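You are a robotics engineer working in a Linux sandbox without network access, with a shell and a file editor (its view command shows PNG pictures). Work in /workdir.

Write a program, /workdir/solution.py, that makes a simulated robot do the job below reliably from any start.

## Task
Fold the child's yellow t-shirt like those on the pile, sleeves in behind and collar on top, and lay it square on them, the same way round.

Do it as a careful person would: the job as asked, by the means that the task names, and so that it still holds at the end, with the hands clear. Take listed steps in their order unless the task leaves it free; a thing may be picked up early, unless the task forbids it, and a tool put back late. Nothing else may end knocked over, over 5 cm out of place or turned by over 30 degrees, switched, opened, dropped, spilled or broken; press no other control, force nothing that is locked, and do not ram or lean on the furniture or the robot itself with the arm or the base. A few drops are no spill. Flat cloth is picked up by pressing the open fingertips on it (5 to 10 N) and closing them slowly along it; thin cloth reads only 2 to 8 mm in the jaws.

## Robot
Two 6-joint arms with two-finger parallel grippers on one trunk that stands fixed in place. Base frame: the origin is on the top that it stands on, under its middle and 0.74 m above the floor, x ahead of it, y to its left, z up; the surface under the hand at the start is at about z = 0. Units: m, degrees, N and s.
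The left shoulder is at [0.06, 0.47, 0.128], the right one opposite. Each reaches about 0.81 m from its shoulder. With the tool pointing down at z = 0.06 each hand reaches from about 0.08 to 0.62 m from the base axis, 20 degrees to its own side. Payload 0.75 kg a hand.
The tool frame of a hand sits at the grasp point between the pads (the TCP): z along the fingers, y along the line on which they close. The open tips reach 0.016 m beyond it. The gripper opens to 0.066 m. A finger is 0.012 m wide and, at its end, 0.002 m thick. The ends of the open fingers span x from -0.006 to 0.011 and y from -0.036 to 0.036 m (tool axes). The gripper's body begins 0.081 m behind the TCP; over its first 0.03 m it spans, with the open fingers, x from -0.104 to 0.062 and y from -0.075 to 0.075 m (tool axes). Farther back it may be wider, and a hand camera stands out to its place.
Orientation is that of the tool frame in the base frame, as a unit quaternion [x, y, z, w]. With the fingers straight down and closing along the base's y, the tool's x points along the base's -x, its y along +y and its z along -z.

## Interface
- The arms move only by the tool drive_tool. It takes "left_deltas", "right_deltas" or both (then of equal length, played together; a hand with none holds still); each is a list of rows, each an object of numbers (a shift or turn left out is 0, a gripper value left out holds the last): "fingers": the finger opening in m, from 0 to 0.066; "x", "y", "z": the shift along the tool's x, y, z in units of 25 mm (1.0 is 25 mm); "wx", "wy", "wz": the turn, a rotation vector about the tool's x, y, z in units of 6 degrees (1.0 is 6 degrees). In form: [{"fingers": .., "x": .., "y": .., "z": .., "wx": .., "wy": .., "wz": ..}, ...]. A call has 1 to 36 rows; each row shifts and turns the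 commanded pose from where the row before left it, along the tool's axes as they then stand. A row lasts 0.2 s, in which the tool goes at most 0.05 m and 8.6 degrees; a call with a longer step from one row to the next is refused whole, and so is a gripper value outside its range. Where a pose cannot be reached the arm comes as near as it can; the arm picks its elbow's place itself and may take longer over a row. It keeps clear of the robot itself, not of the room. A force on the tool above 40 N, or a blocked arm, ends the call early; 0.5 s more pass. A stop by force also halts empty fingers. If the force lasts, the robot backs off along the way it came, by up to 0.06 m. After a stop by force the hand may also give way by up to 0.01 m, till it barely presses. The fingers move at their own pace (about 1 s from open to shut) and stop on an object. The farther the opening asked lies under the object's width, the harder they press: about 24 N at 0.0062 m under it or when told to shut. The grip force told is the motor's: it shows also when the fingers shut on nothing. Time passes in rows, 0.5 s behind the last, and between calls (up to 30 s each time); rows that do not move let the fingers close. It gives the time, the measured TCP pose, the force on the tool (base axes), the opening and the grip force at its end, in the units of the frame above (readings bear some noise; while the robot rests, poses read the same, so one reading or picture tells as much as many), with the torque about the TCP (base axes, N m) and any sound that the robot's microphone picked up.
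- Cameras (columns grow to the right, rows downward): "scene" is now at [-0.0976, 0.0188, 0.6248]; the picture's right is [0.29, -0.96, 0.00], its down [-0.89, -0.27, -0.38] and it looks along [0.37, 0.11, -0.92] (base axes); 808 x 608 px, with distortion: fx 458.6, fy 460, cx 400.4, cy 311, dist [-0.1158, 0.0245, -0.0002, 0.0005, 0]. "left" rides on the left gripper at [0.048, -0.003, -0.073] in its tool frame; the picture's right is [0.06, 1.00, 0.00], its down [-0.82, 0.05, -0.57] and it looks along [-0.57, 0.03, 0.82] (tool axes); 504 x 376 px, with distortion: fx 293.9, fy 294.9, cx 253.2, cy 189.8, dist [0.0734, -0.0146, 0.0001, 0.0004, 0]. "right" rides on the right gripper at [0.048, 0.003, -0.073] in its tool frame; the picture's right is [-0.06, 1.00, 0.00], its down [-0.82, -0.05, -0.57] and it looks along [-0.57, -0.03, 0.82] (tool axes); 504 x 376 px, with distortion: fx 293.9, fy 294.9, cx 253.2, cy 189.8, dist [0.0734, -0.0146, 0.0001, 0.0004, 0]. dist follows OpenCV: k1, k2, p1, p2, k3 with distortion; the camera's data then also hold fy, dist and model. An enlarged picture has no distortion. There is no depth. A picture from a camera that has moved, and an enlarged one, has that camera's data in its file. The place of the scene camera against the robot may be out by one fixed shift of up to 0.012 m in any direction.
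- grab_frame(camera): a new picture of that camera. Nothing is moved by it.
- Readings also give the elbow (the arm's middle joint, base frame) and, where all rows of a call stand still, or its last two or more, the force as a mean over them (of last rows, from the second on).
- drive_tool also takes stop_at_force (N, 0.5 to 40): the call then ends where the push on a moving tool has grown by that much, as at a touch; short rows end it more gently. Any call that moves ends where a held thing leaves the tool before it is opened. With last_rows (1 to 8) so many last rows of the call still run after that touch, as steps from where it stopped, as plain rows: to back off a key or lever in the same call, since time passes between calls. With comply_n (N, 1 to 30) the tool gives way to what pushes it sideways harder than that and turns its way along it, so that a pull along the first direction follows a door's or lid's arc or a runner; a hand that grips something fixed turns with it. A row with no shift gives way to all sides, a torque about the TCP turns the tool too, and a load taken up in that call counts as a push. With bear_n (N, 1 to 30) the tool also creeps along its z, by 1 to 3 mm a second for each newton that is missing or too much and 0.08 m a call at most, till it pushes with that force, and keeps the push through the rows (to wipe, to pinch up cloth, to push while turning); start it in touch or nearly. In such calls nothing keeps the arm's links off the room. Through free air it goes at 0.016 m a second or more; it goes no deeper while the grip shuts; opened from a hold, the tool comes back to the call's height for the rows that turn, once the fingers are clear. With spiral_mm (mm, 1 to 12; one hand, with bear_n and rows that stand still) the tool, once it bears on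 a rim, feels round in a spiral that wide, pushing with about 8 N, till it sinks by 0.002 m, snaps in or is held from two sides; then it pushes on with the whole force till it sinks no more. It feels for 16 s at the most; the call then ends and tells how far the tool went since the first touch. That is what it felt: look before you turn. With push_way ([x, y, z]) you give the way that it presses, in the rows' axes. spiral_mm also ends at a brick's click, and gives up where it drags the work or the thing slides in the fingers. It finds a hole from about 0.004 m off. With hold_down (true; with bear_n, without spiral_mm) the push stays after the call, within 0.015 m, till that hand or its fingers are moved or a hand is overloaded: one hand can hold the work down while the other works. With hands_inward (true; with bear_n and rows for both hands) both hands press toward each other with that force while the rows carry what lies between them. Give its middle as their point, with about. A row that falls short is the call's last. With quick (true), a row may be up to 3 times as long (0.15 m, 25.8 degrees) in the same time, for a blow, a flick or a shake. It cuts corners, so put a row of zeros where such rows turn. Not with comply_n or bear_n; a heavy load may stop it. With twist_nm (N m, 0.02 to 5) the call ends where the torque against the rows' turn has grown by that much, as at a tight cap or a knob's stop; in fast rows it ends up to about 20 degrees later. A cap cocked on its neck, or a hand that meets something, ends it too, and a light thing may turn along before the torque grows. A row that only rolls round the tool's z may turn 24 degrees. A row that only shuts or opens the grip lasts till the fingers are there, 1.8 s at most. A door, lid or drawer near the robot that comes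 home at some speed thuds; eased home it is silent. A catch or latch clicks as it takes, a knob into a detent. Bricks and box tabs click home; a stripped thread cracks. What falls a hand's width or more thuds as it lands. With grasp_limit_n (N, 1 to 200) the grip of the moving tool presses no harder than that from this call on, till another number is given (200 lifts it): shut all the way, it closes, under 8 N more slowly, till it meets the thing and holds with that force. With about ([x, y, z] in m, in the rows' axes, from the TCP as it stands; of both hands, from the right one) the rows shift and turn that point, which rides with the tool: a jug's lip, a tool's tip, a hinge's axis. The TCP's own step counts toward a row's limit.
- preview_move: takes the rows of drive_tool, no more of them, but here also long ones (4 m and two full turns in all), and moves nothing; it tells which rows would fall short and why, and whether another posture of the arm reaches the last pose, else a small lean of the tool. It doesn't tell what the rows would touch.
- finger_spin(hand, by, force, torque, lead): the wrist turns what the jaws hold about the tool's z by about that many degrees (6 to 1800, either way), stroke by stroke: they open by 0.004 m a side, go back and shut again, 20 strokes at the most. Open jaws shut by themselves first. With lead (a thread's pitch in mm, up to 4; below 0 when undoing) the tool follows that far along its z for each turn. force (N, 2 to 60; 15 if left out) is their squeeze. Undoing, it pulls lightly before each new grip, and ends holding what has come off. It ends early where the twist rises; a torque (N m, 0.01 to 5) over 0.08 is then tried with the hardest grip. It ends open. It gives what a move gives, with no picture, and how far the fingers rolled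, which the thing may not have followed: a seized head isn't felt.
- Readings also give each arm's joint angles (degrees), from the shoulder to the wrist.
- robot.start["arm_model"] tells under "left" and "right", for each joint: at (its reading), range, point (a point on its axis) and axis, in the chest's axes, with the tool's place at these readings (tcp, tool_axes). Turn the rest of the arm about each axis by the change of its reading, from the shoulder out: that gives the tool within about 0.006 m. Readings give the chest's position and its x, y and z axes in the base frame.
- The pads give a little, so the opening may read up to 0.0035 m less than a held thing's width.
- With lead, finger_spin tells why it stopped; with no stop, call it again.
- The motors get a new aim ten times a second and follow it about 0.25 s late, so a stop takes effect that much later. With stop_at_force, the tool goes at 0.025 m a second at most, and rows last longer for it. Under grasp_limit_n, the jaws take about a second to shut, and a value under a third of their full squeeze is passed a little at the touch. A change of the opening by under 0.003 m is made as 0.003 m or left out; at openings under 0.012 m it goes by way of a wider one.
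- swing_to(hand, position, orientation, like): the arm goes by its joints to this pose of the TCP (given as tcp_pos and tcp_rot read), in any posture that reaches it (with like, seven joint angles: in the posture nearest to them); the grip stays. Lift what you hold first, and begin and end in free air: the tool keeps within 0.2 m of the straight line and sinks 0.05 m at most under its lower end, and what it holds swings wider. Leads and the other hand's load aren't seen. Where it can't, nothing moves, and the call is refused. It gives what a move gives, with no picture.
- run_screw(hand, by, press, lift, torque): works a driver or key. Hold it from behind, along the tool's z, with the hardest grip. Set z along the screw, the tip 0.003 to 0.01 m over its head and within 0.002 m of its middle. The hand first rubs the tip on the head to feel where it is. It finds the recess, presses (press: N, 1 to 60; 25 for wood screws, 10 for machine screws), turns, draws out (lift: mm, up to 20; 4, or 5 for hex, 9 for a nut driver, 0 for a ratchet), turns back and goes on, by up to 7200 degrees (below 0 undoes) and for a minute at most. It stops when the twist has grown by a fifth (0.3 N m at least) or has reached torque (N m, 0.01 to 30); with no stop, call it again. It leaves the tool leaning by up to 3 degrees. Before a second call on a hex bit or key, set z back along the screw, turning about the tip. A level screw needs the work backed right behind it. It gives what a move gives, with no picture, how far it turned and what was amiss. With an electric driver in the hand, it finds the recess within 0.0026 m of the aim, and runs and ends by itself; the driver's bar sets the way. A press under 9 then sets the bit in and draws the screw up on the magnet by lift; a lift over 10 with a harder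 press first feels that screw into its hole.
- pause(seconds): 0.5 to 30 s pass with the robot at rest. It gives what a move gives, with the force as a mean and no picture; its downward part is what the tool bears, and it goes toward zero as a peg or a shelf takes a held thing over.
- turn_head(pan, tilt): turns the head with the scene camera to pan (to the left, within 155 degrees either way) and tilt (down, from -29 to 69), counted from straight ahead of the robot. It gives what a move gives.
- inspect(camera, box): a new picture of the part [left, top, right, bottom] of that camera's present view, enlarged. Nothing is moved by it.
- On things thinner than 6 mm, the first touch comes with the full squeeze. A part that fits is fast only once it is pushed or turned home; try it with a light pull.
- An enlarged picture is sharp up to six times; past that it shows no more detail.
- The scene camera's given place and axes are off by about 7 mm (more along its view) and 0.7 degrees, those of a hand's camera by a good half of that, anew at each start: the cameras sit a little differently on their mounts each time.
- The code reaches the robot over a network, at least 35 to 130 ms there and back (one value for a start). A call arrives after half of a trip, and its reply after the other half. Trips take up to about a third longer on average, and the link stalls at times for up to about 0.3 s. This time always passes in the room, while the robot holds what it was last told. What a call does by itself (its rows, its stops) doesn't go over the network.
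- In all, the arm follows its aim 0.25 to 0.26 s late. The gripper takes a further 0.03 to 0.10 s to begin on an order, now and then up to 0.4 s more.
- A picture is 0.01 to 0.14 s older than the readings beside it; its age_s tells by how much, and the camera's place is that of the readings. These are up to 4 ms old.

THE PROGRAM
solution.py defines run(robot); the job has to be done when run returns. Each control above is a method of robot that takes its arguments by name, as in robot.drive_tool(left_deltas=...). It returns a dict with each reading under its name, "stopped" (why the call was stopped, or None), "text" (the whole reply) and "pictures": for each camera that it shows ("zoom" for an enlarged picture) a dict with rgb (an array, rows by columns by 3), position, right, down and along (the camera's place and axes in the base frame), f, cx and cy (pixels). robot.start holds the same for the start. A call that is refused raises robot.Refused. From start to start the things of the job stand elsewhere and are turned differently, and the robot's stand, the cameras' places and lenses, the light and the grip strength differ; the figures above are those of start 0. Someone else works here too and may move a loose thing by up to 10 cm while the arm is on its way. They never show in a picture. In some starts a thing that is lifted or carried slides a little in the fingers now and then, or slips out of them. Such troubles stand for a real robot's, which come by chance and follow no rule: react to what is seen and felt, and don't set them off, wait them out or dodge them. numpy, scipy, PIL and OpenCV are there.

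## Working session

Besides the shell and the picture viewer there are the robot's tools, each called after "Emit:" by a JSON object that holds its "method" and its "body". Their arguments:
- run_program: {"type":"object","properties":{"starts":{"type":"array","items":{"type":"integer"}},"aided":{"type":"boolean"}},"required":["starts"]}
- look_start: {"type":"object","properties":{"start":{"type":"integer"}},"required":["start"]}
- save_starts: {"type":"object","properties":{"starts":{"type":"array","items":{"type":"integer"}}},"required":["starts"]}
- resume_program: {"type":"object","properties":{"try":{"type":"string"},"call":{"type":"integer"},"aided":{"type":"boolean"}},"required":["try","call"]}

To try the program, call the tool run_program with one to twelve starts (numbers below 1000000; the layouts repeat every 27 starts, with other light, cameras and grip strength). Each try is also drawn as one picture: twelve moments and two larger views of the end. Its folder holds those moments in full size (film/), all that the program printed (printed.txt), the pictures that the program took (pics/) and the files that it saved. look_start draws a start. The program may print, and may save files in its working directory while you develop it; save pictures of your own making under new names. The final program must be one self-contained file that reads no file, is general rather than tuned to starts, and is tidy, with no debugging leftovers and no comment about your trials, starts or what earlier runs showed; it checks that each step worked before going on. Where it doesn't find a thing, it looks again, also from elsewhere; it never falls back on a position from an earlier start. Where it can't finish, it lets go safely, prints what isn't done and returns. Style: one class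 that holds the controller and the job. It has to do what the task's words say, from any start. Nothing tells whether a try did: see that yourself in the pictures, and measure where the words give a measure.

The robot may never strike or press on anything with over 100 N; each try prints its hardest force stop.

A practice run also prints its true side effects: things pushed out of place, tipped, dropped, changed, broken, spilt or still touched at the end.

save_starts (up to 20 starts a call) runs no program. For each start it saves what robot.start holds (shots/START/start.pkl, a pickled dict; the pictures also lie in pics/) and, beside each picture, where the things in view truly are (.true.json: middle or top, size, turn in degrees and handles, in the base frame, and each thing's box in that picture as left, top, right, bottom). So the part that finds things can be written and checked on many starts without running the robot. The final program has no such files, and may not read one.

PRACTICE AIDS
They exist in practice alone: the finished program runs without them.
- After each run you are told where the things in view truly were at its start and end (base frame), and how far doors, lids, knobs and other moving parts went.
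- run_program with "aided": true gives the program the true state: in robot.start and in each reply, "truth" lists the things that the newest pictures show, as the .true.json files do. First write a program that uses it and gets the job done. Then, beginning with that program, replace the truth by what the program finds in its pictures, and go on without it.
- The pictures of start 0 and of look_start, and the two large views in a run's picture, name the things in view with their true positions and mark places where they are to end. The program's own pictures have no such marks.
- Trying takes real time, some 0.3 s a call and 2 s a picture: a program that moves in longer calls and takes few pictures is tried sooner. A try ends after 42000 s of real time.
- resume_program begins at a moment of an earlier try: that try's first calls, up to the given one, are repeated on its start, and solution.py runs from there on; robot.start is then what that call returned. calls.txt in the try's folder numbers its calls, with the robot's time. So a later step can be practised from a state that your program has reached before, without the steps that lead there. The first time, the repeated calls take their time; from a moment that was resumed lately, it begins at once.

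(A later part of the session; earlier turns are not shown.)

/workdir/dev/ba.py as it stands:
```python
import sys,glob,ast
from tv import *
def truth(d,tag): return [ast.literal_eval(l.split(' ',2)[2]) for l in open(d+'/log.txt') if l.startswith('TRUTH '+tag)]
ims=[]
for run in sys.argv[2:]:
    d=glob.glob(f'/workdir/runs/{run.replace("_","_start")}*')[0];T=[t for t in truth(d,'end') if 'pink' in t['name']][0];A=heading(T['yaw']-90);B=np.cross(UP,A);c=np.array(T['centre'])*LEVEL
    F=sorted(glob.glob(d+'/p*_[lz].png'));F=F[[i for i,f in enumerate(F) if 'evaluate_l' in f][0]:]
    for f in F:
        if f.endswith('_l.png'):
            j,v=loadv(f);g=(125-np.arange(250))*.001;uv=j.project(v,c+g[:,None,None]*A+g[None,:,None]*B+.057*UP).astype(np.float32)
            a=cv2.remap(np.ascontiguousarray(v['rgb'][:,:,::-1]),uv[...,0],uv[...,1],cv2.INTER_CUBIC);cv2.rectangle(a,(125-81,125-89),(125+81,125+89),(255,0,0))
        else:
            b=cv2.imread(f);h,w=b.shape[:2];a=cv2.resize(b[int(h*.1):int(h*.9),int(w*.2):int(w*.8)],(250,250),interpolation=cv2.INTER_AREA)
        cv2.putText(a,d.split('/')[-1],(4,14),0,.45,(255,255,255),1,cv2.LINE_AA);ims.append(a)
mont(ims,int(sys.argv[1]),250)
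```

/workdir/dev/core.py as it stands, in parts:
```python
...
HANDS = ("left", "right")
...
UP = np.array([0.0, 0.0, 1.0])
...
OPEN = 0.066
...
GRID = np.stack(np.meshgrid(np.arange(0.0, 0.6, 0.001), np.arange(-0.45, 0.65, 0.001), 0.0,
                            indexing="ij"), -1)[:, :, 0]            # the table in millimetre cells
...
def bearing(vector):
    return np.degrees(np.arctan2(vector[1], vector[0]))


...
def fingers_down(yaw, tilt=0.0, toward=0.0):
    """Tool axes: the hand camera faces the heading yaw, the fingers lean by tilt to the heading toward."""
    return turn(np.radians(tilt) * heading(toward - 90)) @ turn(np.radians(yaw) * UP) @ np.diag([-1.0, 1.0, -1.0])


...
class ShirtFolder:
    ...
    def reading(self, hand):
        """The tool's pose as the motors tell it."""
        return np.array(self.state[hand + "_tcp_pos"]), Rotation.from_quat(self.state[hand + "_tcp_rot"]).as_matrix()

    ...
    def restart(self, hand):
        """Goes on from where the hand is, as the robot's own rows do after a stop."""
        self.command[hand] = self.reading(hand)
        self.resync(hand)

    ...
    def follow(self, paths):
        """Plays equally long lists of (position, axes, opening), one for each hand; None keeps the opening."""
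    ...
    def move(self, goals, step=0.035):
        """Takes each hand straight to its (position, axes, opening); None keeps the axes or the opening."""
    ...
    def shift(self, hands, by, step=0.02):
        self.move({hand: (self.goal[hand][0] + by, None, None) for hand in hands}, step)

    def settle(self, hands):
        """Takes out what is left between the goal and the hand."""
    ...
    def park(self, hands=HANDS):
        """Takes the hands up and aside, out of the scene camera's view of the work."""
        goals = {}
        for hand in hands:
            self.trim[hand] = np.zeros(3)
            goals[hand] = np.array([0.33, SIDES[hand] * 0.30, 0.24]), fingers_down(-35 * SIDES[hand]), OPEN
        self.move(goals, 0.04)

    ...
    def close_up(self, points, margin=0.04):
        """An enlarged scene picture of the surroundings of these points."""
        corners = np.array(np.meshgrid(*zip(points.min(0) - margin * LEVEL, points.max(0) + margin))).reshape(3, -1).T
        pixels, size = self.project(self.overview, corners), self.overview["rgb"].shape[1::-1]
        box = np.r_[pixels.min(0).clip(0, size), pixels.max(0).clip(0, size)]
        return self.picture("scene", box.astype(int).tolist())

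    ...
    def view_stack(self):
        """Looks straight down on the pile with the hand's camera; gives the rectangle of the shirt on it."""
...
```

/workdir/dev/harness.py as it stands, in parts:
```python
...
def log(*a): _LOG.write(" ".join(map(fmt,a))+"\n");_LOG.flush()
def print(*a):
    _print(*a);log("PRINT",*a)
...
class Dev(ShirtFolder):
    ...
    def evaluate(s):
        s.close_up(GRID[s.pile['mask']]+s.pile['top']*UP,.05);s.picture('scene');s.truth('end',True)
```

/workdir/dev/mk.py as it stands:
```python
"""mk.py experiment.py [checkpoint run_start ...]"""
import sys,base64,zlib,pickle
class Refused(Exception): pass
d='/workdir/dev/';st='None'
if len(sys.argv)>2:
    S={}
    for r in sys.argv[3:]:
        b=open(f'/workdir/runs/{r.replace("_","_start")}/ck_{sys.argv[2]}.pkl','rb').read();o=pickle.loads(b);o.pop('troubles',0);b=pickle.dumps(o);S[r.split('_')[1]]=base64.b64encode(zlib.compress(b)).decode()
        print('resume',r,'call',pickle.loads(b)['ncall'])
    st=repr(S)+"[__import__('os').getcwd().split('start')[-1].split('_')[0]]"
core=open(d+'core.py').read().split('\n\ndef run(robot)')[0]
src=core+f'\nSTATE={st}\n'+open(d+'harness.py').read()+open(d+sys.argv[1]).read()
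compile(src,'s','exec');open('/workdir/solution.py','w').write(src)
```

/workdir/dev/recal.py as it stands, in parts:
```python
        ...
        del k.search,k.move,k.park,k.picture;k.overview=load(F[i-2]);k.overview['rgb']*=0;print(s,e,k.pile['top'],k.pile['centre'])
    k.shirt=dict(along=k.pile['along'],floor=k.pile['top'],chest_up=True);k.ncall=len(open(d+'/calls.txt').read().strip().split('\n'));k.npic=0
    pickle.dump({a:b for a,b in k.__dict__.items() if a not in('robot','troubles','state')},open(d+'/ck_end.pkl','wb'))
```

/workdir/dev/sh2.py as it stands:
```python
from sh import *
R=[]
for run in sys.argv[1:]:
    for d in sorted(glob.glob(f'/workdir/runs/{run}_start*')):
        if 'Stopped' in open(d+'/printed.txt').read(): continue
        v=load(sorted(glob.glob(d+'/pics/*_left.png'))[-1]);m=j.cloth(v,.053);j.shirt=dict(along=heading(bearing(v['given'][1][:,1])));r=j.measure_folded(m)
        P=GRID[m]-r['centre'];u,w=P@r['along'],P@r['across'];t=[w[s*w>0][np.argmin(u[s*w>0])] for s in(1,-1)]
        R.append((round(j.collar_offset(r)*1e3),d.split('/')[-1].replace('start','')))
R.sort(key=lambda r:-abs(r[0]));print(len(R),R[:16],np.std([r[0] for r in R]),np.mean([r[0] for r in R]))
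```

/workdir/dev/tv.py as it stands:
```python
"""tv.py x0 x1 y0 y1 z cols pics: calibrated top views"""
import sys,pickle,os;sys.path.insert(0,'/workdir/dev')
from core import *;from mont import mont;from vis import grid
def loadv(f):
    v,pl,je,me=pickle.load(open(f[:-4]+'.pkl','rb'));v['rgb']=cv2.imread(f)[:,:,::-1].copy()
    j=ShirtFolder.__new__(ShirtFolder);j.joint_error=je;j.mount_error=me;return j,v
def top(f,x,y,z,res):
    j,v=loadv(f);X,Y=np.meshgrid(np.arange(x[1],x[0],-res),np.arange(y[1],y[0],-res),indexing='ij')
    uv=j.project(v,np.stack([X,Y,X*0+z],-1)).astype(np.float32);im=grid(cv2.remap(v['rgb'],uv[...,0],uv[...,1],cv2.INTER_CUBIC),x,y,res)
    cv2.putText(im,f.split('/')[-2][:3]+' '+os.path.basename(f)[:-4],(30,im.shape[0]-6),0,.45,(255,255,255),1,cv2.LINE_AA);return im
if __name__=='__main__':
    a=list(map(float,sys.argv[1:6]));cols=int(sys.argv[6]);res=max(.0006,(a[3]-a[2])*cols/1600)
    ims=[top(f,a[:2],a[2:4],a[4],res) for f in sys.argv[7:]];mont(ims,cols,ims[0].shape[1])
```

Emit:
{"method": "run_program", "body": {"starts": [741,742,743,744,745,746,747,748,749,750,751,752]}}

```text
start 741: the program ran to its end; ended at 191 s after 140 calls; force stops 0; side effects: none; picture: runs/074_start741/film.png
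truly, at the start (base frame, m): yellow t-shirt middle [0.241, 0.02, 0.002], its own corners (two of the hem, then the upper outer ends) [[0.423, 0.155, 0.002], [0.424, -0.114, 0.005], [0.154, -0.189, 0.003], [0.153, 0.229, 0.003]], the middle of its top edge [0.081, 0.02, 0.002], 100% lying open; folded pink t-shirt middle [0.327, 0.365, 0.03], turned 90.0 degrees; folded teal t-shirt middle [0.33, 0.375, 0.01], turned 88.0 degrees
truly, at the end (base frame, m): yellow t-shirt middle [0.339, 0.364, 0.057], its own corners (two of the hem, then the upper outer ends) [[0.25, 0.319, 0.044], [0.275, 0.412, 0.049], [0.328, 0.322, 0.069], [0.317, 0.417, 0.068]], the middle of its top edge [0.247, 0.372, 0.042], 25% lying open; folded pink t-shirt middle [0.327, 0.365, 0.03], turned 90.0 degrees; folded teal t-shirt middle [0.33, 0.375, 0.01], turned 88.0 degrees
The shirt lies folded on the pile.

start 742: the program ran to its end; ended at 190 s after 141 calls; force stops 0; side effects: none; picture: runs/074_start742/film.png
truly, at the start (base frame, m): yellow t-shirt middle [0.241, 0.02, 0.002], its own corners (two of the hem, then the upper outer ends) [[0.423, 0.155, 0.002], [0.424, -0.114, 0.005], [0.154, -0.189, 0.003], [0.153, 0.229, 0.003]], the middle of its top edge [0.081, 0.02, 0.002], 100% lying open; folded pink t-shirt middle [0.277, 0.418, 0.03], turned 100.0 degrees; folded teal t-shirt middle [0.277, 0.421, 0.01], turned 97.0 degrees
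truly, at the end (base frame, m): yellow t-shirt middle [0.29, 0.421, 0.057], its own corners (two of the hem, then the upper outer ends) [[0.208, 0.362, 0.042], [0.229, 0.44, 0.042], [0.276, 0.386, 0.058], [0.272, 0.463, 0.068]], the middle of its top edge [0.2, 0.413, 0.043], 26% lying open; folded pink t-shirt middle [0.277, 0.418, 0.03], turned 100.0 degrees; folded teal t-shirt middle [0.277, 0.421, 0.01], turned 97.0 degrees
The shirt lies folded on the pile.

start 743: the program ran to its end; ended at 195 s after 146 calls; force stops 0; side effects: none; picture: runs/074_start743/film.png
truly, at the start (base frame, m): yellow t-shirt middle [0.241, 0.02, 0.002], its own corners (two of the hem, then the upper outer ends) [[0.424, 0.155, 0.002], [0.423, -0.114, 0.005], [0.154, -0.189, 0.003], [0.154, 0.229, 0.003]], the middle of its top edge [0.081, 0.02, 0.002], 100% lying open; folded pink t-shirt middle [0.267, 0.379, 0.03], turned 110.0 degrees; folded teal t-shirt middle [0.266, 0.382, 0.01], turned 108.0 degrees
truly, at the end (base frame, m): yellow t-shirt middle [0.283, 0.377, 0.058], its own corners (two of the hem, then the upper outer ends) [[0.217, 0.308, 0.042], [0.218, 0.384, 0.044], [0.281, 0.351, 0.059], [0.255, 0.412, 0.065]], the middle of its top edge [0.201, 0.355, 0.056], 26% lying open; folded pink t-shirt middle [0.267, 0.379, 0.03], turned 110.0 degrees; folded teal t-shirt middle [0.266, 0.382, 0.01], turned 108.0 degrees
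The shirt lies folded on the pile.

start 744: the program ran to its end; ended at 187 s after 142 calls; force stops 0; side effects: none; picture: runs/074_start744/film.png
truly, at the start (base frame, m): yellow t-shirt middle [0.241, 0.02, 0.002], its own corners (two of the hem, then the upper outer ends) [[0.424, 0.155, 0.002], [0.423, -0.114, 0.005], [0.154, -0.189, 0.003], [0.154, 0.229, 0.003]], the middle of its top edge [0.081, 0.02, 0.002], 100% lying open; folded pink t-shirt middle [0.267, 0.386, 0.03], turned 119.0 degrees; folded teal t-shirt middle [0.266, 0.393, 0.01], turned 117.0 degrees
truly, at the end (base frame, m): yellow t-shirt middle [0.283, 0.396, 0.055], its own corners (two of the hem, then the upper outer ends) [[0.226, 0.335, 0.046], [0.205, 0.4, 0.046], [0.295, 0.356, 0.062], [0.255, 0.428, 0.053]], the middle of its top edge [0.208, 0.348, 0.044], 27% lying open; folded pink t-shirt middle [0.267, 0.386, 0.03], turned 119.0 degrees; folded teal t-shirt middle [0.266, 0.393, 0.01], turned 117.0 degrees
The shirt lies folded on the pile.

start 745: the program ran to its end; ended at 196 s after 147 calls; force stops 0; side effects: none; picture: runs/074_start745/film.png
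truly, at the start (base frame, m): yellow t-shirt middle [0.241, 0.02, 0.002], its own corners (two of the hem, then the upper outer ends) [[0.423, 0.155, 0.002], [0.424, -0.114, 0.005], [0.154, -0.189, 0.003], [0.153, 0.229, 0.003]], the middle of its top edge [0.081, 0.02, 0.002], 100% lying open; folded pink t-shirt middle [0.318, 0.333, 0.03], turned 84.0 degrees; folded teal t-shirt middle [0.322, 0.346, 0.01], turned 81.0 degrees
truly, at the end (base frame, m): yellow t-shirt middle [0.326, 0.326, 0.056], its own corners (two of the hem, then the upper outer ends) [[0.233, 0.272, 0.041], [0.245, 0.385, 0.051], [0.309, 0.283, 0.049], [0.313, 0.364, 0.062]], the middle of its top edge [0.242, 0.342, 0.043], 28% lying open; folded pink t-shirt middle [0.318, 0.333, 0.03], turned 84.0 degrees; folded teal t-shirt middle [0.322, 0.346, 0.01], turned 81.0 degrees
The shirt lies folded on the pile.

start 746: the program ran to its end; ended at 186 s after 139 calls; force stops 0; side effects: none; picture: runs/074_start746/film.png
truly, at the start (base frame, m): yellow t-shirt middle [0.241, 0.02, 0.002], its own corners (two of the hem, then the upper outer ends) [[0.424, 0.155, 0.002], [0.423, -0.114, 0.005], [0.154, -0.189, 0.003], [0.154, 0.229, 0.003]], the middle of its top edge [0.081, 0.02, 0.002], 100% lying open; folded pink t-shirt middle [0.297, 0.378, 0.03], turned 104.0 degrees; folded teal t-shirt middle [0.297, 0.381, 0.01], turned 102.0 degrees
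truly, at the end (base frame, m): yellow t-shirt middle [0.309, 0.383, 0.055], its own corners (two of the hem, then the upper outer ends) [[0.22, 0.351, 0.042], [0.199, 0.427, 0.039], [0.321, 0.341, 0.061], [0.292, 0.409, 0.057]], the middle of its top edge [0.219, 0.363, 0.054], 29% lying open; folded pink t-shirt middle [0.298, 0.378, 0.03], turned 104.0 degrees; folded teal t-shirt middle [0.297, 0.381, 0.01], turned 102.0 degrees
The shirt lies folded on the pile.

start 747: the program ran to its end; ended at 190 s after 141 calls; force stops 0; side effects: none; picture: runs/074_start747/film.png
truly, at the start (base frame, m): yellow t-shirt middle [0.241, 0.02, 0.002], its own corners (two of the hem, then the upper outer ends) [[0.424, 0.155, 0.002], [0.423, -0.114, 0.005], [0.154, -0.189, 0.003], [0.154, 0.229, 0.003]], the middle of its top edge [0.081, 0.02, 0.002], 100% lying open; folded pink t-shirt middle [0.279, 0.354, 0.03], turned 106.0 degrees; folded teal t-shirt middle [0.279, 0.357, 0.01], turned 104.0 degrees
truly, at the end (base frame, m): yellow t-shirt middle [0.289, 0.361, 0.057], its own corners (two of the hem, then the upper outer ends) [[0.218, 0.286, 0.046], [0.181, 0.366, 0.047], [0.292, 0.337, 0.051], [0.269, 0.393, 0.062]], the middle of its top edge [0.206, 0.336, 0.08], 25% lying open; folded pink t-shirt middle [0.279, 0.354, 0.03], turned 106.0 degrees; folded teal t-shirt middle [0.279, 0.357, 0.01], turned 104.0 degrees
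The shirt lies folded on the pile.

start 748: the program ran to its end; ended at 185 s after 142 calls; force stops 0; side effects: none; picture: runs/074_start748/film.png
truly, at the start (base frame, m): yellow t-shirt middle [0.241, 0.02, 0.002], its own corners (two of the hem, then the upper outer ends) [[0.423, 0.155, 0.002], [0.424, -0.114, 0.005], [0.154, -0.189, 0.003], [0.153, 0.229, 0.003]], the middle of its top edge [0.081, 0.02, 0.002], 100% lying open; folded pink t-shirt middle [0.313, 0.337, 0.03], turned 103.0 degrees; folded teal t-shirt middle [0.313, 0.34, 0.01], turned 100.0 degrees
truly, at the end (base frame, m): yellow t-shirt middle [0.326, 0.338, 0.055], its own corners (two of the hem, then the upper outer ends) [[0.265, 0.244, 0.04], [0.225, 0.369, 0.05], [0.323, 0.294, 0.052], [0.306, 0.379, 0.065]], the middle of its top edge [0.234, 0.328, 0.045], 29% lying open; folded pink t-shirt middle [0.313, 0.337, 0.03], turned 103.0 degrees; folded teal t-shirt middle [0.313, 0.34, 0.01], turned 100.0 degrees
The shirt lies on the pile, but is not folded neatly: its halves are out of line, the collar off centre.

start 749: the program ran to its end; ended at 189 s after 146 calls; force stops 0; side effects: none; picture: runs/074_start749/film.png
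truly, at the start (base frame, m): yellow t-shirt middle [0.241, 0.02, 0.002], its own corners (two of the hem, then the upper outer ends) [[0.423, 0.155, 0.002], [0.424, -0.114, 0.005], [0.154, -0.189, 0.003], [0.153, 0.229, 0.003]], the middle of its top edge [0.081, 0.02, 0.002], 100% lying open; folded pink t-shirt middle [0.312, 0.333, 0.03], turned 82.0 degrees; folded teal t-shirt middle [0.317, 0.348, 0.01], turned 79.0 degrees
truly, at the end (base frame, m): yellow t-shirt middle [0.319, 0.333, 0.057], its own corners (two of the hem, then the upper outer ends) [[0.219, 0.305, 0.042], [0.236, 0.378, 0.042], [0.305, 0.294, 0.063], [0.318, 0.379, 0.067]], the middle of its top edge [0.229, 0.353, 0.051], 26% lying open; folded pink t-shirt middle [0.312, 0.333, 0.03], turned 82.0 degrees; folded teal t-shirt middle [0.317, 0.348, 0.01], turned 79.0 degrees
The shirt lies folded on the pile.

start 750: the program ran to its end; ended at 185 s after 141 calls; force stops 0; side effects: none; picture: runs/074_start750/film.png
truly, at the start (base frame, m): yellow t-shirt middle [0.241, 0.02, 0.002], its own corners (two of the hem, then the upper outer ends) [[0.424, 0.155, 0.002], [0.423, -0.114, 0.005], [0.154, -0.189, 0.003], [0.154, 0.229, 0.003]], the middle of its top edge [0.081, 0.02, 0.002], 100% lying open; folded pink t-shirt middle [0.306, 0.399, 0.03], turned 108.0 degrees; folded teal t-shirt middle [0.306, 0.403, 0.01], turned 105.0 degrees
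truly, at the end (base frame, m): yellow t-shirt middle [0.316, 0.401, 0.055], its own corners (two of the hem, then the upper outer ends) [[0.241, 0.342, 0.042], [0.208, 0.435, 0.048], [0.318, 0.364, 0.063], [0.296, 0.431, 0.05]], the middle of its top edge [0.231, 0.372, 0.05], 28% lying open; folded pink t-shirt middle [0.306, 0.399, 0.03], turned 108.0 degrees; folded teal t-shirt middle [0.306, 0.403, 0.01], turned 105.0 degrees
The shirt lies folded on the pile.

start 751: the program ran to its end; ended at 192 s after 151 calls; force stops 0; side effects: none; picture: runs/074_start751/film.png
truly, at the start (base frame, m): yellow t-shirt middle [0.241, 0.02, 0.002], its own corners (two of the hem, then the upper outer ends) [[0.424, 0.155, 0.002], [0.423, -0.114, 0.005], [0.154, -0.189, 0.003], [0.154, 0.229, 0.003]], the middle of its top edge [0.081, 0.02, 0.002], 100% lying open; folded pink t-shirt middle [0.265, 0.35, 0.03], turned 103.0 degrees; folded teal t-shirt middle [0.265, 0.353, 0.01], turned 101.0 degrees
truly, at the end (base frame, m): yellow t-shirt middle [0.275, 0.347, 0.057], its own corners (two of the hem, then the upper outer ends) [[0.199, 0.298, 0.042], [0.182, 0.373, 0.043], [0.284, 0.305, 0.063], [0.249, 0.384, 0.063]], the middle of its top edge [0.193, 0.324, 0.043], 26% lying open; folded pink t-shirt middle [0.265, 0.35, 0.03], turned 103.0 degrees; folded teal t-shirt middle [0.265, 0.353, 0.01], turned 101.0 degrees
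The shirt lies folded on the pile.

start 752: the program ran to its end; ended at 184 s after 136 calls; force stops 0; side effects: none; picture: runs/074_start752/film.png
truly, at the start (base frame, m): yellow t-shirt middle [0.241, 0.02, 0.002], its own corners (two of the hem, then the upper outer ends) [[0.423, 0.155, 0.002], [0.424, -0.114, 0.005], [0.154, -0.189, 0.003], [0.153, 0.229, 0.003]], the middle of its top edge [0.081, 0.02, 0.002], 100% lying open; folded pink t-shirt middle [0.268, 0.418, 0.03], turned 66.0 degrees; folded teal t-shirt middle [0.275, 0.429, 0.01], turned 64.0 degrees
truly, at the end (base frame, m): yellow t-shirt middle [0.277, 0.413, 0.057], its own corners (two of the hem, then the upper outer ends) [[0.19, 0.423, 0.044], [0.216, 0.477, 0.052], [0.253, 0.391, 0.059], [0.288, 0.454, 0.054]], the middle of its top edge [0.206, 0.449, 0.044], 26% lying open; folded pink t-shirt middle [0.268, 0.418, 0.03], turned 66.0 degrees; folded teal t-shirt middle [0.275, 0.429, 0.01], turned 64.0 degrees
The shirt lies folded on the pile.
```

```bash
cd /workdir && python3 dev/un.py 074 | tr '\n' ';' && echo && cat > /tmp/t074.txt <<'E'
{741:((327,365),90,(339,364),(247,372),(250,319),(275,412)),
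742:((277,418),100,(290,421),(200,413),(208,362),(229,440)),
743:((267,379),110,(283,377),(201,355),(217,308),(218,384)),
744:((267,386),119,(283,396),(208,348),(226,335),(205,400)),
745:((318,333),84,(326,326),(242,342),(233,272),(245,385)),
746:((298,378),104,(309,383),(219,363),(220,351),(199,427)),
747:((279,354),106,(289,361),(206,336),(218,286),(181,366)),
748:((313,337),103,(326,338),(234,328),(265,244),(225,369)),
749:((312,333),82,(319,333),(229,353),(219,305),(236,378)),
750:((306,399),108,(316,401),(231,372),(241,342),(208,435)),
751:((265,350),103,(275,347),(193,324),(199,298),(182,373)),
752:((268,418),66,(277,413),(206,449),(190,423),(216,477))}
E
python3 dev/edges.py 074 /tmp/t074.txt | sed 's/ hem across.*//'; python3 -c "
import cv2,numpy as np
a=cv2.imread('m_un.png');b=cv2.imread('m.png');cv2.imwrite('m.png',cv2.resize(b,None,fx=.7,fy=.7,interpolation=cv2.INTER_AREA))"
```

```text
741 177x150 fill 0.91 ang -6;742 186x154 fill 0.87 ang 9;743 180x159 fill 0.84 ang 27;744 188x162 fill 0.84 ang 32;745 180x161 fill 0.89 ang -2;746 181x164 fill 0.88 ang 15;747 180x159 fill 0.86 ang 18;748 183x165 fill 0.89 ang 13;749 187x158 fill 0.85 ang -12;750 178x162 fill 0.88 ang 22;751 186x156 fill 0.86 ang 16;752 178x162 fill 0.83 ang -17;
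741 collar -4 fold +2 right -3 left -11 twist -6 | collar -1 fold +0 right +4 left -7 twist -3 | jut 2 neck off +3
742 collar -2 fold +6 right +13 left +4 twist +2 | collar -5 fold +7 right +3 left -4 twist -2 | jut 3 neck off +5
743 collar -3 fold +4 right +9 left +2 twist +1 | collar +2 fold +2 right -8 left -10 twist -8 | jut 3 neck off -4
744 collar +6 fold +19 right +14 left +11 twist +2 | collar +6 fold +17 right +3 left +4 twist -3 | jut 6 neck off -11
745 collar -6 fold +2 right -7 left -8 twist +0 | collar -6 fold +2 right -7 left -8 twist +0 | jut 4 neck off +8
746 collar +1 fold +5 right +7 left +8 twist -1 | collar -0 fold +4 right -0 left +3 twist -5 | jut 3 neck off -4
747 collar +4 fold +8 right +10 left +6 twist +1 | collar +4 fold +7 right +7 left +3 twist +0 | jut 5 neck off -2
748 collar -0 fold +5 right -6 left -4 twist +1 | collar -1 fold +5 right -5 left -2 twist +3 | jut 3 neck off +15
749 collar -9 fold +2 right +4 left -1 twist -1 | collar -9 fold +2 right +4 left -1 twist -1 | jut 5 neck off +4
750 collar -3 fold +2 right +2 left -2 twist +0 | collar -2 fold +1 right -0 left -3 twist -1 | jut 1 neck off -2
751 collar -8 fold +2 right +3 left -4 twist +3 | collar -6 fold +2 right -2 left -9 twist +0 | jut 4 neck off -3
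752 collar -7 fold -0 right +7 left +7 twist +3 | collar -5 fold -2 right -2 left -2 twist -0 | jut 8 neck off +4
```

View /workdir/m_un.png

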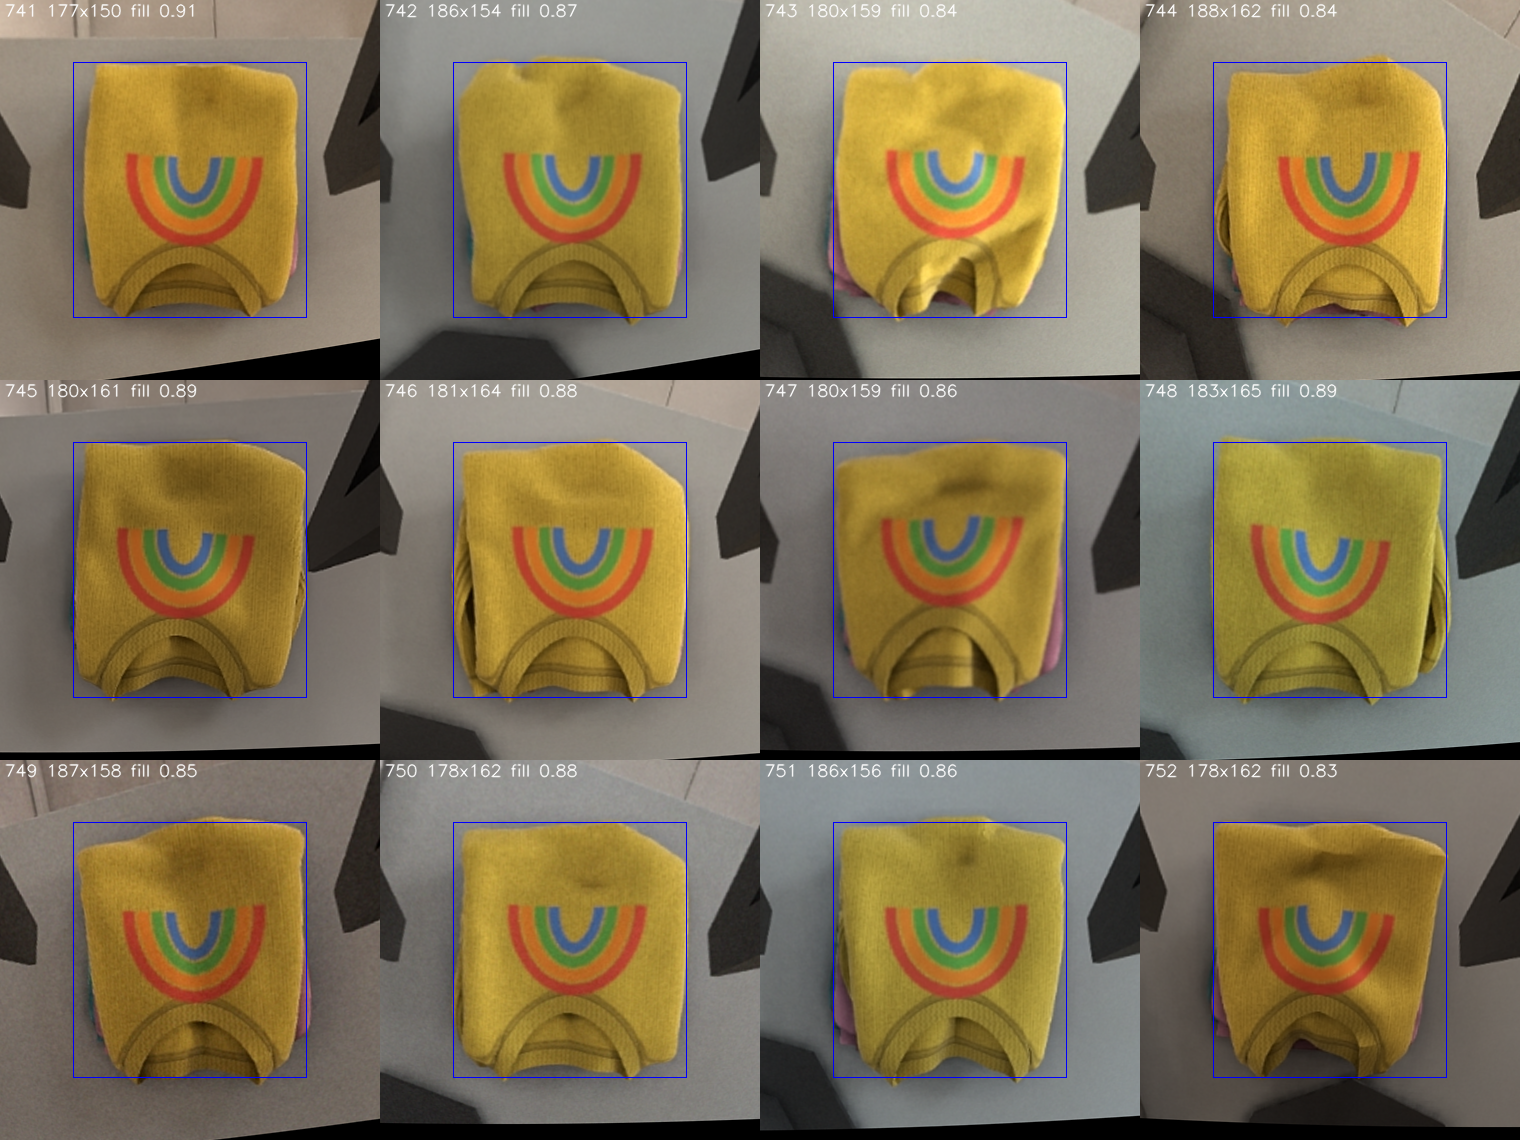

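View /workdir/m.png

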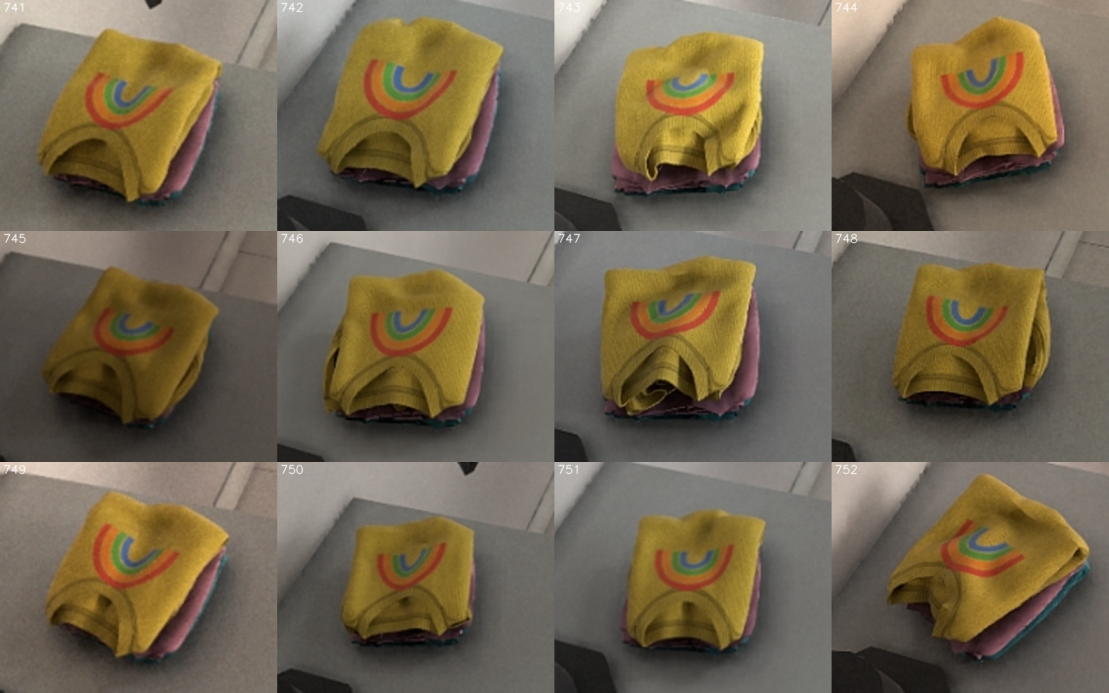

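Emit:
{"method": "save_starts", "body": {"starts": [743,747,748,752]}}

```text
shots/743: start.pkl, pics/000_scene.true.json, pics/000_right.true.json, pics/000_left.true.json
shots/747: start.pkl, pics/000_scene.true.json, pics/000_right.true.json, pics/000_left.true.json
shots/748: start.pkl, pics/000_scene.true.json, pics/000_right.true.json, pics/000_left.true.json
shots/752: start.pkl, pics/000_scene.true.json, pics/000_right.true.json, pics/000_left.true.json
```

```bash
cd /workdir/dev && sed -i "s/k.shirt=dict(along=k.pile\['along'\],floor=k.pile\['top'\],chest_up=True);/k.along=k.pile['along'];k.stacked=True;/" recal.py && sed -i 's/j.shirt=dict(along=\(heading(bearing(v\[.given.\]\[1\]\[:,1\]))\))/j.along=\1/' sh.py sh2.py && python3 recal.py 074_743 074_747 074_748 074_752 065_730 065_732 053_50 053_104
cat > h21.py <<'E'
H,ST,REACH=.016,.04,.04
class X(Dev):
    def stroke(s):
        r=s.laid;yaw=bearing(s.pile['along']);c=r['collar']+ST*r['along']+(s.pile['top']+H)*UP;ax=fingers_down(yaw,30,yaw+180)
        for side in(1,-1):
            s.move({'left':(c+.06*UP,ax,0.02)},.04);s.settle(['left']);s.move({'left':(c,ax,None)},.015)
            s.move({'left':(c+side*.005*r['across'],ax,OPEN)},.001)
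            s.move({'left':(c+side*REACH*r['across'],ax,None)},.008)
            s.close_up(GRID[s.pile['mask']]+s.pile['top']*UP,.05)
            s.shift(['left'],.06*UP)
def run(robot):
    s=X(robot);s.state=robot.start;log('stroke')
    for h in HANDS: s.restart(h)
    s.state=s.robot.swing_to(hand='left',position=(s.reading('left')[0]+.02*UP).tolist(),orientation=s.state['left_tcp_rot']);s.restart('left');s.park(['left'])
    s.laid=s.view_stack()
    try: s.stroke();s.laid=s.view_stack()
    except RuntimeError as e: print(e)
    s.evaluate()
E
python3 mk.py h21.py end 074_743 074_747 053_50
```

```text
074_743 0.0006247772453792828 0.03399999999999998 [0.26195932 0.38300572 0.        ]
074_747 0.0006305235423851854 0.03499999999999998 [0.28516174 0.36369766 0.        ]
074_748 0.0006673788907762185 0.03699999999999998 [0.31529213 0.33806742 0.        ]
074_752 0.0006036827544770159 0.03499999999999998 [0.27221433 0.41919886 0.        ]
065_730 0.000491501849723097 0.03499999999999998 [0.25436575 0.35670955 0.        ]
065_732 0.0007172285740618851 0.03499999999999998 [0.28043309 0.39662334 0.        ]
resume 074_743 call 146
resume 074_747 call 141
resume 053_50 call 138
```

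Emit:
{"method": "resume_program", "body": {"try": "074_start743", "call": 146, "aided": true}}

```text
start 743: the program ran to its end; ended at 225 s after 24 calls; force stops 0; side effects: none; picture: runs/076_start743/film.png
truly, at the start (base frame, m): yellow t-shirt middle [0.241, 0.02, 0.002], its own corners (two of the hem, then the upper outer ends) [[0.424, 0.155, 0.002], [0.423, -0.114, 0.005], [0.154, -0.189, 0.003], [0.154, 0.229, 0.003]], the middle of its top edge [0.081, 0.02, 0.002], 100% lying open; folded pink t-shirt middle [0.267, 0.379, 0.03], turned 110.0 degrees; folded teal t-shirt middle [0.266, 0.382, 0.01], turned 108.0 degrees
truly, at the end (base frame, m): yellow t-shirt middle [0.285, 0.372, 0.056], its own corners (two of the hem, then the upper outer ends) [[0.223, 0.295, 0.042], [0.227, 0.386, 0.044], [0.282, 0.348, 0.059], [0.257, 0.407, 0.065]], the middle of its top edge [0.202, 0.338, 0.045], 28% lying open; folded pink t-shirt middle [0.267, 0.379, 0.03], turned 110.0 degrees; folded teal t-shirt middle [0.266, 0.382, 0.01], turned 108.0 degrees
```

Emit:
{"method": "resume_program", "body": {"try": "074_start747", "call": 141, "aided": true}}

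```text
start 747: the program ran to its end; ended at 219 s after 24 calls; force stops 0; side effects: none; picture: runs/077_start747/film.png
truly, at the start (base frame, m): yellow t-shirt middle [0.241, 0.02, 0.002], its own corners (two of the hem, then the upper outer ends) [[0.424, 0.155, 0.002], [0.423, -0.114, 0.005], [0.154, -0.189, 0.003], [0.154, 0.229, 0.003]], the middle of its top edge [0.081, 0.02, 0.002], 100% lying open; folded pink t-shirt middle [0.279, 0.354, 0.03], turned 106.0 degrees; folded teal t-shirt middle [0.279, 0.357, 0.01], turned 104.0 degrees
truly, at the end (base frame, m): yellow t-shirt middle [0.289, 0.358, 0.055], its own corners (two of the hem, then the upper outer ends) [[0.227, 0.269, 0.042], [0.189, 0.351, 0.05], [0.294, 0.336, 0.05], [0.266, 0.395, 0.062]], the middle of its top edge [0.207, 0.333, 0.057], 26% lying open; folded pink t-shirt middle [0.279, 0.354, 0.03], turned 106.0 degrees; folded teal t-shirt middle [0.279, 0.357, 0.01], turned 104.0 degrees
```

Emit:
{"method": "resume_program", "body": {"try": "053_start50", "call": 138, "aided": true}}

```text
start 50: the program ran to its end; ended at 210 s after 23 calls; force stops 0; side effects: none; picture: runs/078_start50/film.png
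truly, at the start (base frame, m): yellow t-shirt middle [0.241, 0.02, 0.002], its own corners (two of the hem, then the upper outer ends) [[0.424, 0.155, 0.002], [0.423, -0.114, 0.005], [0.154, -0.189, 0.003], [0.154, 0.229, 0.003]], the middle of its top edge [0.081, 0.02, 0.002], 100% lying open; folded pink t-shirt middle [0.268, 0.418, 0.03], turned 66.0 degrees; folded teal t-shirt middle [0.275, 0.429, 0.01], turned 64.0 degrees
truly, at the end (base frame, m): yellow t-shirt middle [0.282, 0.439, 0.051], its own corners (two of the hem, then the upper outer ends) [[0.168, 0.38, 0.04], [0.259, 0.51, 0.038], [0.257, 0.416, 0.045], [0.279, 0.484, 0.059]], the middle of its top edge [0.202, 0.478, 0.042], 33% lying open; folded pink t-shirt middle [0.268, 0.418, 0.03], turned 66.0 degrees; folded teal t-shirt middle [0.275, 0.429, 0.01], turned 64.0 degrees
```

```bash
cd /workdir && cp dev/core.py solution.py; python3 dev/ba.py 5 $(ls runs | tail -3 | cut -c1-3)
```

```text
(no output)
```

View /workdir/m.png

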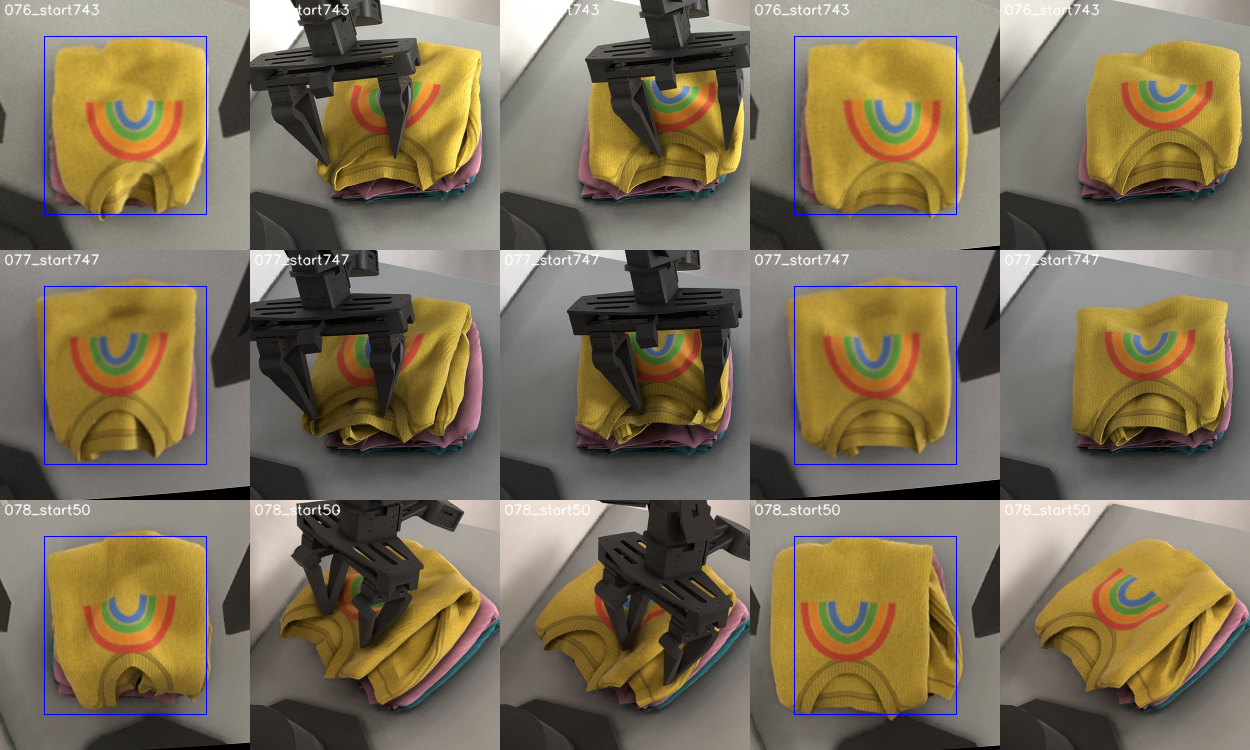

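```bash
cd /workdir/dev && python3 recal.py 065_739 >/dev/null && cat > h22.py <<'E'
import os
N=int(os.getcwd().split('start')[-1].split('_')[0])
BY={730:.018,732:.018,739:-.013,748:-.013}.get(N,0)
H,ST=.016,.04
class X(Dev):
    def stroke(s):
        r=s.laid;yaw=bearing(s.pile['along']);c=r['collar']+ST*r['along']+(s.pile['top']+H)*UP-.7*BY*r['across'];ax=fingers_down(yaw,30,yaw+180)
        s.move({'left':(c+.06*UP,ax,0.02)},.04);s.settle(['left']);s.move({'left':(c,ax,None)},.015)
        s.follow({'left':[(c+BY*p*r['across'],ax,.02+(OPEN-.02)*p) for p in np.linspace(0,1,8)[1:]]})
        s.shift(['left'],.06*UP)
def run(robot):
    s=X(robot);s.state=robot.start;log('stroke')
    for h in HANDS: s.restart(h)
    s.state=s.robot.swing_to(hand='left',position=(s.reading('left')[0]+.02*UP).tolist(),orientation=s.state['left_tcp_rot']);s.restart('left');s.park(['left'])
    s.laid=s.view_stack()
    try: s.stroke();s.laid=s.view_stack()
    except RuntimeError as e: print(e)
    s.evaluate()
E
python3 mk.py h22.py end 074_743 074_747 053_50 065_730 065_732 065_739 074_748 053_104
```

```text
resume 074_743 call 146
resume 074_747 call 141
resume 053_50 call 138
resume 065_730 call 147
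resume 065_732 call 142
resume 065_739 call 146
resume 074_748 call 142
resume 053_104 call 148
```

Emit:
{"method": "resume_program", "body": {"try": "074_start743", "call": 146, "aided": true}}

```text
start 743: the program ran to its end; ended at 215 s after 15 calls; force stops 0; side effects: none; picture: runs/079_start743/film.png
truly, at the start (base frame, m): yellow t-shirt middle [0.241, 0.02, 0.002], its own corners (two of the hem, then the upper outer ends) [[0.424, 0.155, 0.002], [0.423, -0.114, 0.005], [0.154, -0.189, 0.003], [0.154, 0.229, 0.003]], the middle of its top edge [0.081, 0.02, 0.002], 100% lying open; folded pink t-shirt middle [0.267, 0.379, 0.03], turned 110.0 degrees; folded teal t-shirt middle [0.266, 0.382, 0.01], turned 108.0 degrees
truly, at the end (base frame, m): yellow t-shirt middle [0.28, 0.382, 0.056], its own corners (two of the hem, then the upper outer ends) [[0.216, 0.307, 0.042], [0.221, 0.391, 0.044], [0.277, 0.354, 0.06], [0.252, 0.421, 0.065]], the middle of its top edge [0.195, 0.359, 0.048], 27% lying open; folded pink t-shirt middle [0.267, 0.379, 0.03], turned 110.0 degrees; folded teal t-shirt middle [0.266, 0.382, 0.01], turned 108.0 degrees
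```

Emit:
{"method": "resume_program", "body": {"try": "074_start747", "call": 141, "aided": true}}

```text
start 747: the program ran to its end; ended at 209 s after 14 calls; force stops 0; side effects: none; picture: runs/080_start747/film.png
truly, at the start (base frame, m): yellow t-shirt middle [0.241, 0.02, 0.002], its own corners (two of the hem, then the upper outer ends) [[0.424, 0.155, 0.002], [0.423, -0.114, 0.005], [0.154, -0.189, 0.003], [0.154, 0.229, 0.003]], the middle of its top edge [0.081, 0.02, 0.002], 100% lying open; folded pink t-shirt middle [0.279, 0.354, 0.03], turned 106.0 degrees; folded teal t-shirt middle [0.279, 0.357, 0.01], turned 104.0 degrees
truly, at the end (base frame, m): yellow t-shirt middle [0.289, 0.361, 0.055], its own corners (two of the hem, then the upper outer ends) [[0.217, 0.285, 0.043], [0.183, 0.368, 0.048], [0.292, 0.336, 0.05], [0.268, 0.395, 0.062]], the middle of its top edge [0.207, 0.335, 0.055], 26% lying open; folded pink t-shirt middle [0.279, 0.354, 0.03], turned 106.0 degrees; folded teal t-shirt middle [0.279, 0.357, 0.01], turned 104.0 degrees
```

Emit:
{"method": "resume_program", "body": {"try": "053_start50", "call": 138, "aided": true}}

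```text
start 50: the program ran to its end; ended at 201 s after 14 calls; force stops 0; side effects: none; picture: runs/081_start50/film.png
truly, at the start (base frame, m): yellow t-shirt middle [0.241, 0.02, 0.002], its own corners (two of the hem, then the upper outer ends) [[0.424, 0.155, 0.002], [0.423, -0.114, 0.005], [0.154, -0.189, 0.003], [0.154, 0.229, 0.003]], the middle of its top edge [0.081, 0.02, 0.002], 100% lying open; folded pink t-shirt middle [0.268, 0.418, 0.03], turned 66.0 degrees; folded teal t-shirt middle [0.275, 0.429, 0.01], turned 64.0 degrees
truly, at the end (base frame, m): yellow t-shirt middle [0.275, 0.417, 0.056], its own corners (two of the hem, then the upper outer ends) [[0.169, 0.387, 0.039], [0.244, 0.474, 0.041], [0.25, 0.389, 0.057], [0.274, 0.462, 0.064]], the middle of its top edge [0.208, 0.445, 0.042], 28% lying open; folded pink t-shirt middle [0.268, 0.418, 0.03], turned 66.0 degrees; folded teal t-shirt middle [0.275, 0.429, 0.01], turned 64.0 degrees
```

Emit:
{"method": "resume_program", "body": {"try": "065_start730", "call": 147, "aided": true}}

```text
start 730: the program ran to its end; ended at 206 s after 14 calls; force stops 0; side effects: none; picture: runs/082_start730/film.png
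truly, at the start (base frame, m): yellow t-shirt middle [0.241, 0.02, 0.002], its own corners (two of the hem, then the upper outer ends) [[0.423, 0.155, 0.002], [0.424, -0.114, 0.005], [0.154, -0.189, 0.003], [0.153, 0.229, 0.003]], the middle of its top edge [0.081, 0.02, 0.002], 100% lying open; folded pink t-shirt middle [0.255, 0.354, 0.03], turned 64.0 degrees; folded teal t-shirt middle [0.262, 0.363, 0.01], turned 62.0 degrees
truly, at the end (base frame, m): yellow t-shirt middle [0.268, 0.353, 0.053], its own corners (two of the hem, then the upper outer ends) [[0.161, 0.361, 0.042], [0.23, 0.466, 0.031], [0.248, 0.314, 0.064], [0.279, 0.393, 0.05]], the middle of its top edge [0.186, 0.39, 0.043], 30% lying open; folded pink t-shirt middle [0.255, 0.354, 0.03], turned 64.0 degrees; folded teal t-shirt middle [0.262, 0.363, 0.01], turned 62.0 degrees
```

Emit:
{"method": "resume_program", "body": {"try": "065_start732", "call": 142, "aided": true}}

```text
start 732: the program ran to its end; ended at 204 s after 14 calls; force stops 0; side effects: none; picture: runs/083_start732/film.png
truly, at the start (base frame, m): yellow t-shirt middle [0.241, 0.02, 0.002], its own corners (two of the hem, then the upper outer ends) [[0.424, 0.155, 0.002], [0.423, -0.114, 0.005], [0.154, -0.189, 0.003], [0.154, 0.229, 0.003]], the middle of its top edge [0.081, 0.02, 0.002], 100% lying open; folded pink t-shirt middle [0.28, 0.391, 0.03], turned 115.0 degrees; folded teal t-shirt middle [0.279, 0.394, 0.01], turned 112.0 degrees
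truly, at the end (base frame, m): yellow t-shirt middle [0.29, 0.394, 0.055], its own corners (two of the hem, then the upper outer ends) [[0.225, 0.339, 0.042], [0.194, 0.448, 0.048], [0.296, 0.35, 0.062], [0.255, 0.419, 0.051]], the middle of its top edge [0.212, 0.366, 0.042], 28% lying open; folded pink t-shirt middle [0.28, 0.391, 0.03], turned 115.0 degrees; folded teal t-shirt middle [0.279, 0.394, 0.01], turned 112.0 degrees
```

Emit:
{"method": "resume_program", "body": {"try": "065_start739", "call": 146, "aided": true}}

```text
start 739: the program ran to its end; ended at 206 s after 15 calls; force stops 0; side effects: none; picture: runs/084_start739/film.png
truly, at the start (base frame, m): yellow t-shirt middle [0.241, 0.02, 0.002], its own corners (two of the hem, then the upper outer ends) [[0.423, 0.155, 0.002], [0.424, -0.114, 0.005], [0.154, -0.189, 0.003], [0.153, 0.229, 0.003]], the middle of its top edge [0.081, 0.02, 0.002], 100% lying open; folded pink t-shirt middle [0.279, 0.386, 0.03], turned 71.0 degrees; folded teal t-shirt middle [0.285, 0.399, 0.01], turned 68.0 degrees
truly, at the end (base frame, m): yellow t-shirt middle [0.289, 0.381, 0.056], its own corners (two of the hem, then the upper outer ends) [[0.184, 0.351, 0.042], [0.212, 0.445, 0.046], [0.279, 0.345, 0.057], [0.29, 0.431, 0.056]], the middle of its top edge [0.21, 0.423, 0.05], 26% lying open; folded pink t-shirt middle [0.279, 0.386, 0.03], turned 71.0 degrees; folded teal t-shirt middle [0.285, 0.399, 0.01], turned 68.0 degrees
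```

Emit:
{"method": "resume_program", "body": {"try": "074_start748", "call": 142, "aided": true}}

```text
start 748: the program ran to its end; ended at 202 s after 14 calls; force stops 0; side effects: none; picture: runs/085_start748/film.png
truly, at the start (base frame, m): yellow t-shirt middle [0.241, 0.02, 0.002], its own corners (two of the hem, then the upper outer ends) [[0.423, 0.155, 0.002], [0.424, -0.114, 0.005], [0.154, -0.189, 0.003], [0.153, 0.229, 0.003]], the middle of its top edge [0.081, 0.02, 0.002], 100% lying open; folded pink t-shirt middle [0.313, 0.337, 0.03], turned 103.0 degrees; folded teal t-shirt middle [0.313, 0.34, 0.01], turned 100.0 degrees
truly, at the end (base frame, m): yellow t-shirt middle [0.325, 0.34, 0.054], its own corners (two of the hem, then the upper outer ends) [[0.265, 0.243, 0.039], [0.224, 0.374, 0.05], [0.321, 0.296, 0.049], [0.305, 0.383, 0.065]], the middle of its top edge [0.234, 0.337, 0.042], 30% lying open; folded pink t-shirt middle [0.313, 0.337, 0.03], turned 103.0 degrees; folded teal t-shirt middle [0.313, 0.34, 0.01], turned 100.0 degrees
```

Emit:
{"method": "resume_program", "body": {"try": "053_start104", "call": 148, "aided": true}}

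```text
start 104: the program ran to its end; ended at 217 s after 15 calls; force stops 0; side effects: none; picture: runs/086_start104/film.png
truly, at the start (base frame, m): yellow t-shirt middle [0.241, 0.02, 0.002], its own corners (two of the hem, then the upper outer ends) [[0.423, 0.155, 0.002], [0.424, -0.114, 0.005], [0.154, -0.189, 0.003], [0.153, 0.229, 0.003]], the middle of its top edge [0.081, 0.02, 0.002], 100% lying open; folded pink t-shirt middle [0.268, 0.418, 0.03], turned 66.0 degrees; folded teal t-shirt middle [0.275, 0.429, 0.01], turned 64.0 degrees
truly, at the end (base frame, m): yellow t-shirt middle [0.278, 0.42, 0.056], its own corners (two of the hem, then the upper outer ends) [[0.207, 0.419, 0.042], [0.219, 0.483, 0.047], [0.255, 0.393, 0.055], [0.281, 0.465, 0.06]], the middle of its top edge [0.192, 0.457, 0.048], 26% lying open; folded pink t-shirt middle [0.268, 0.418, 0.03], turned 66.0 degrees; folded teal t-shirt middle [0.275, 0.429, 0.01], turned 64.0 degrees
```

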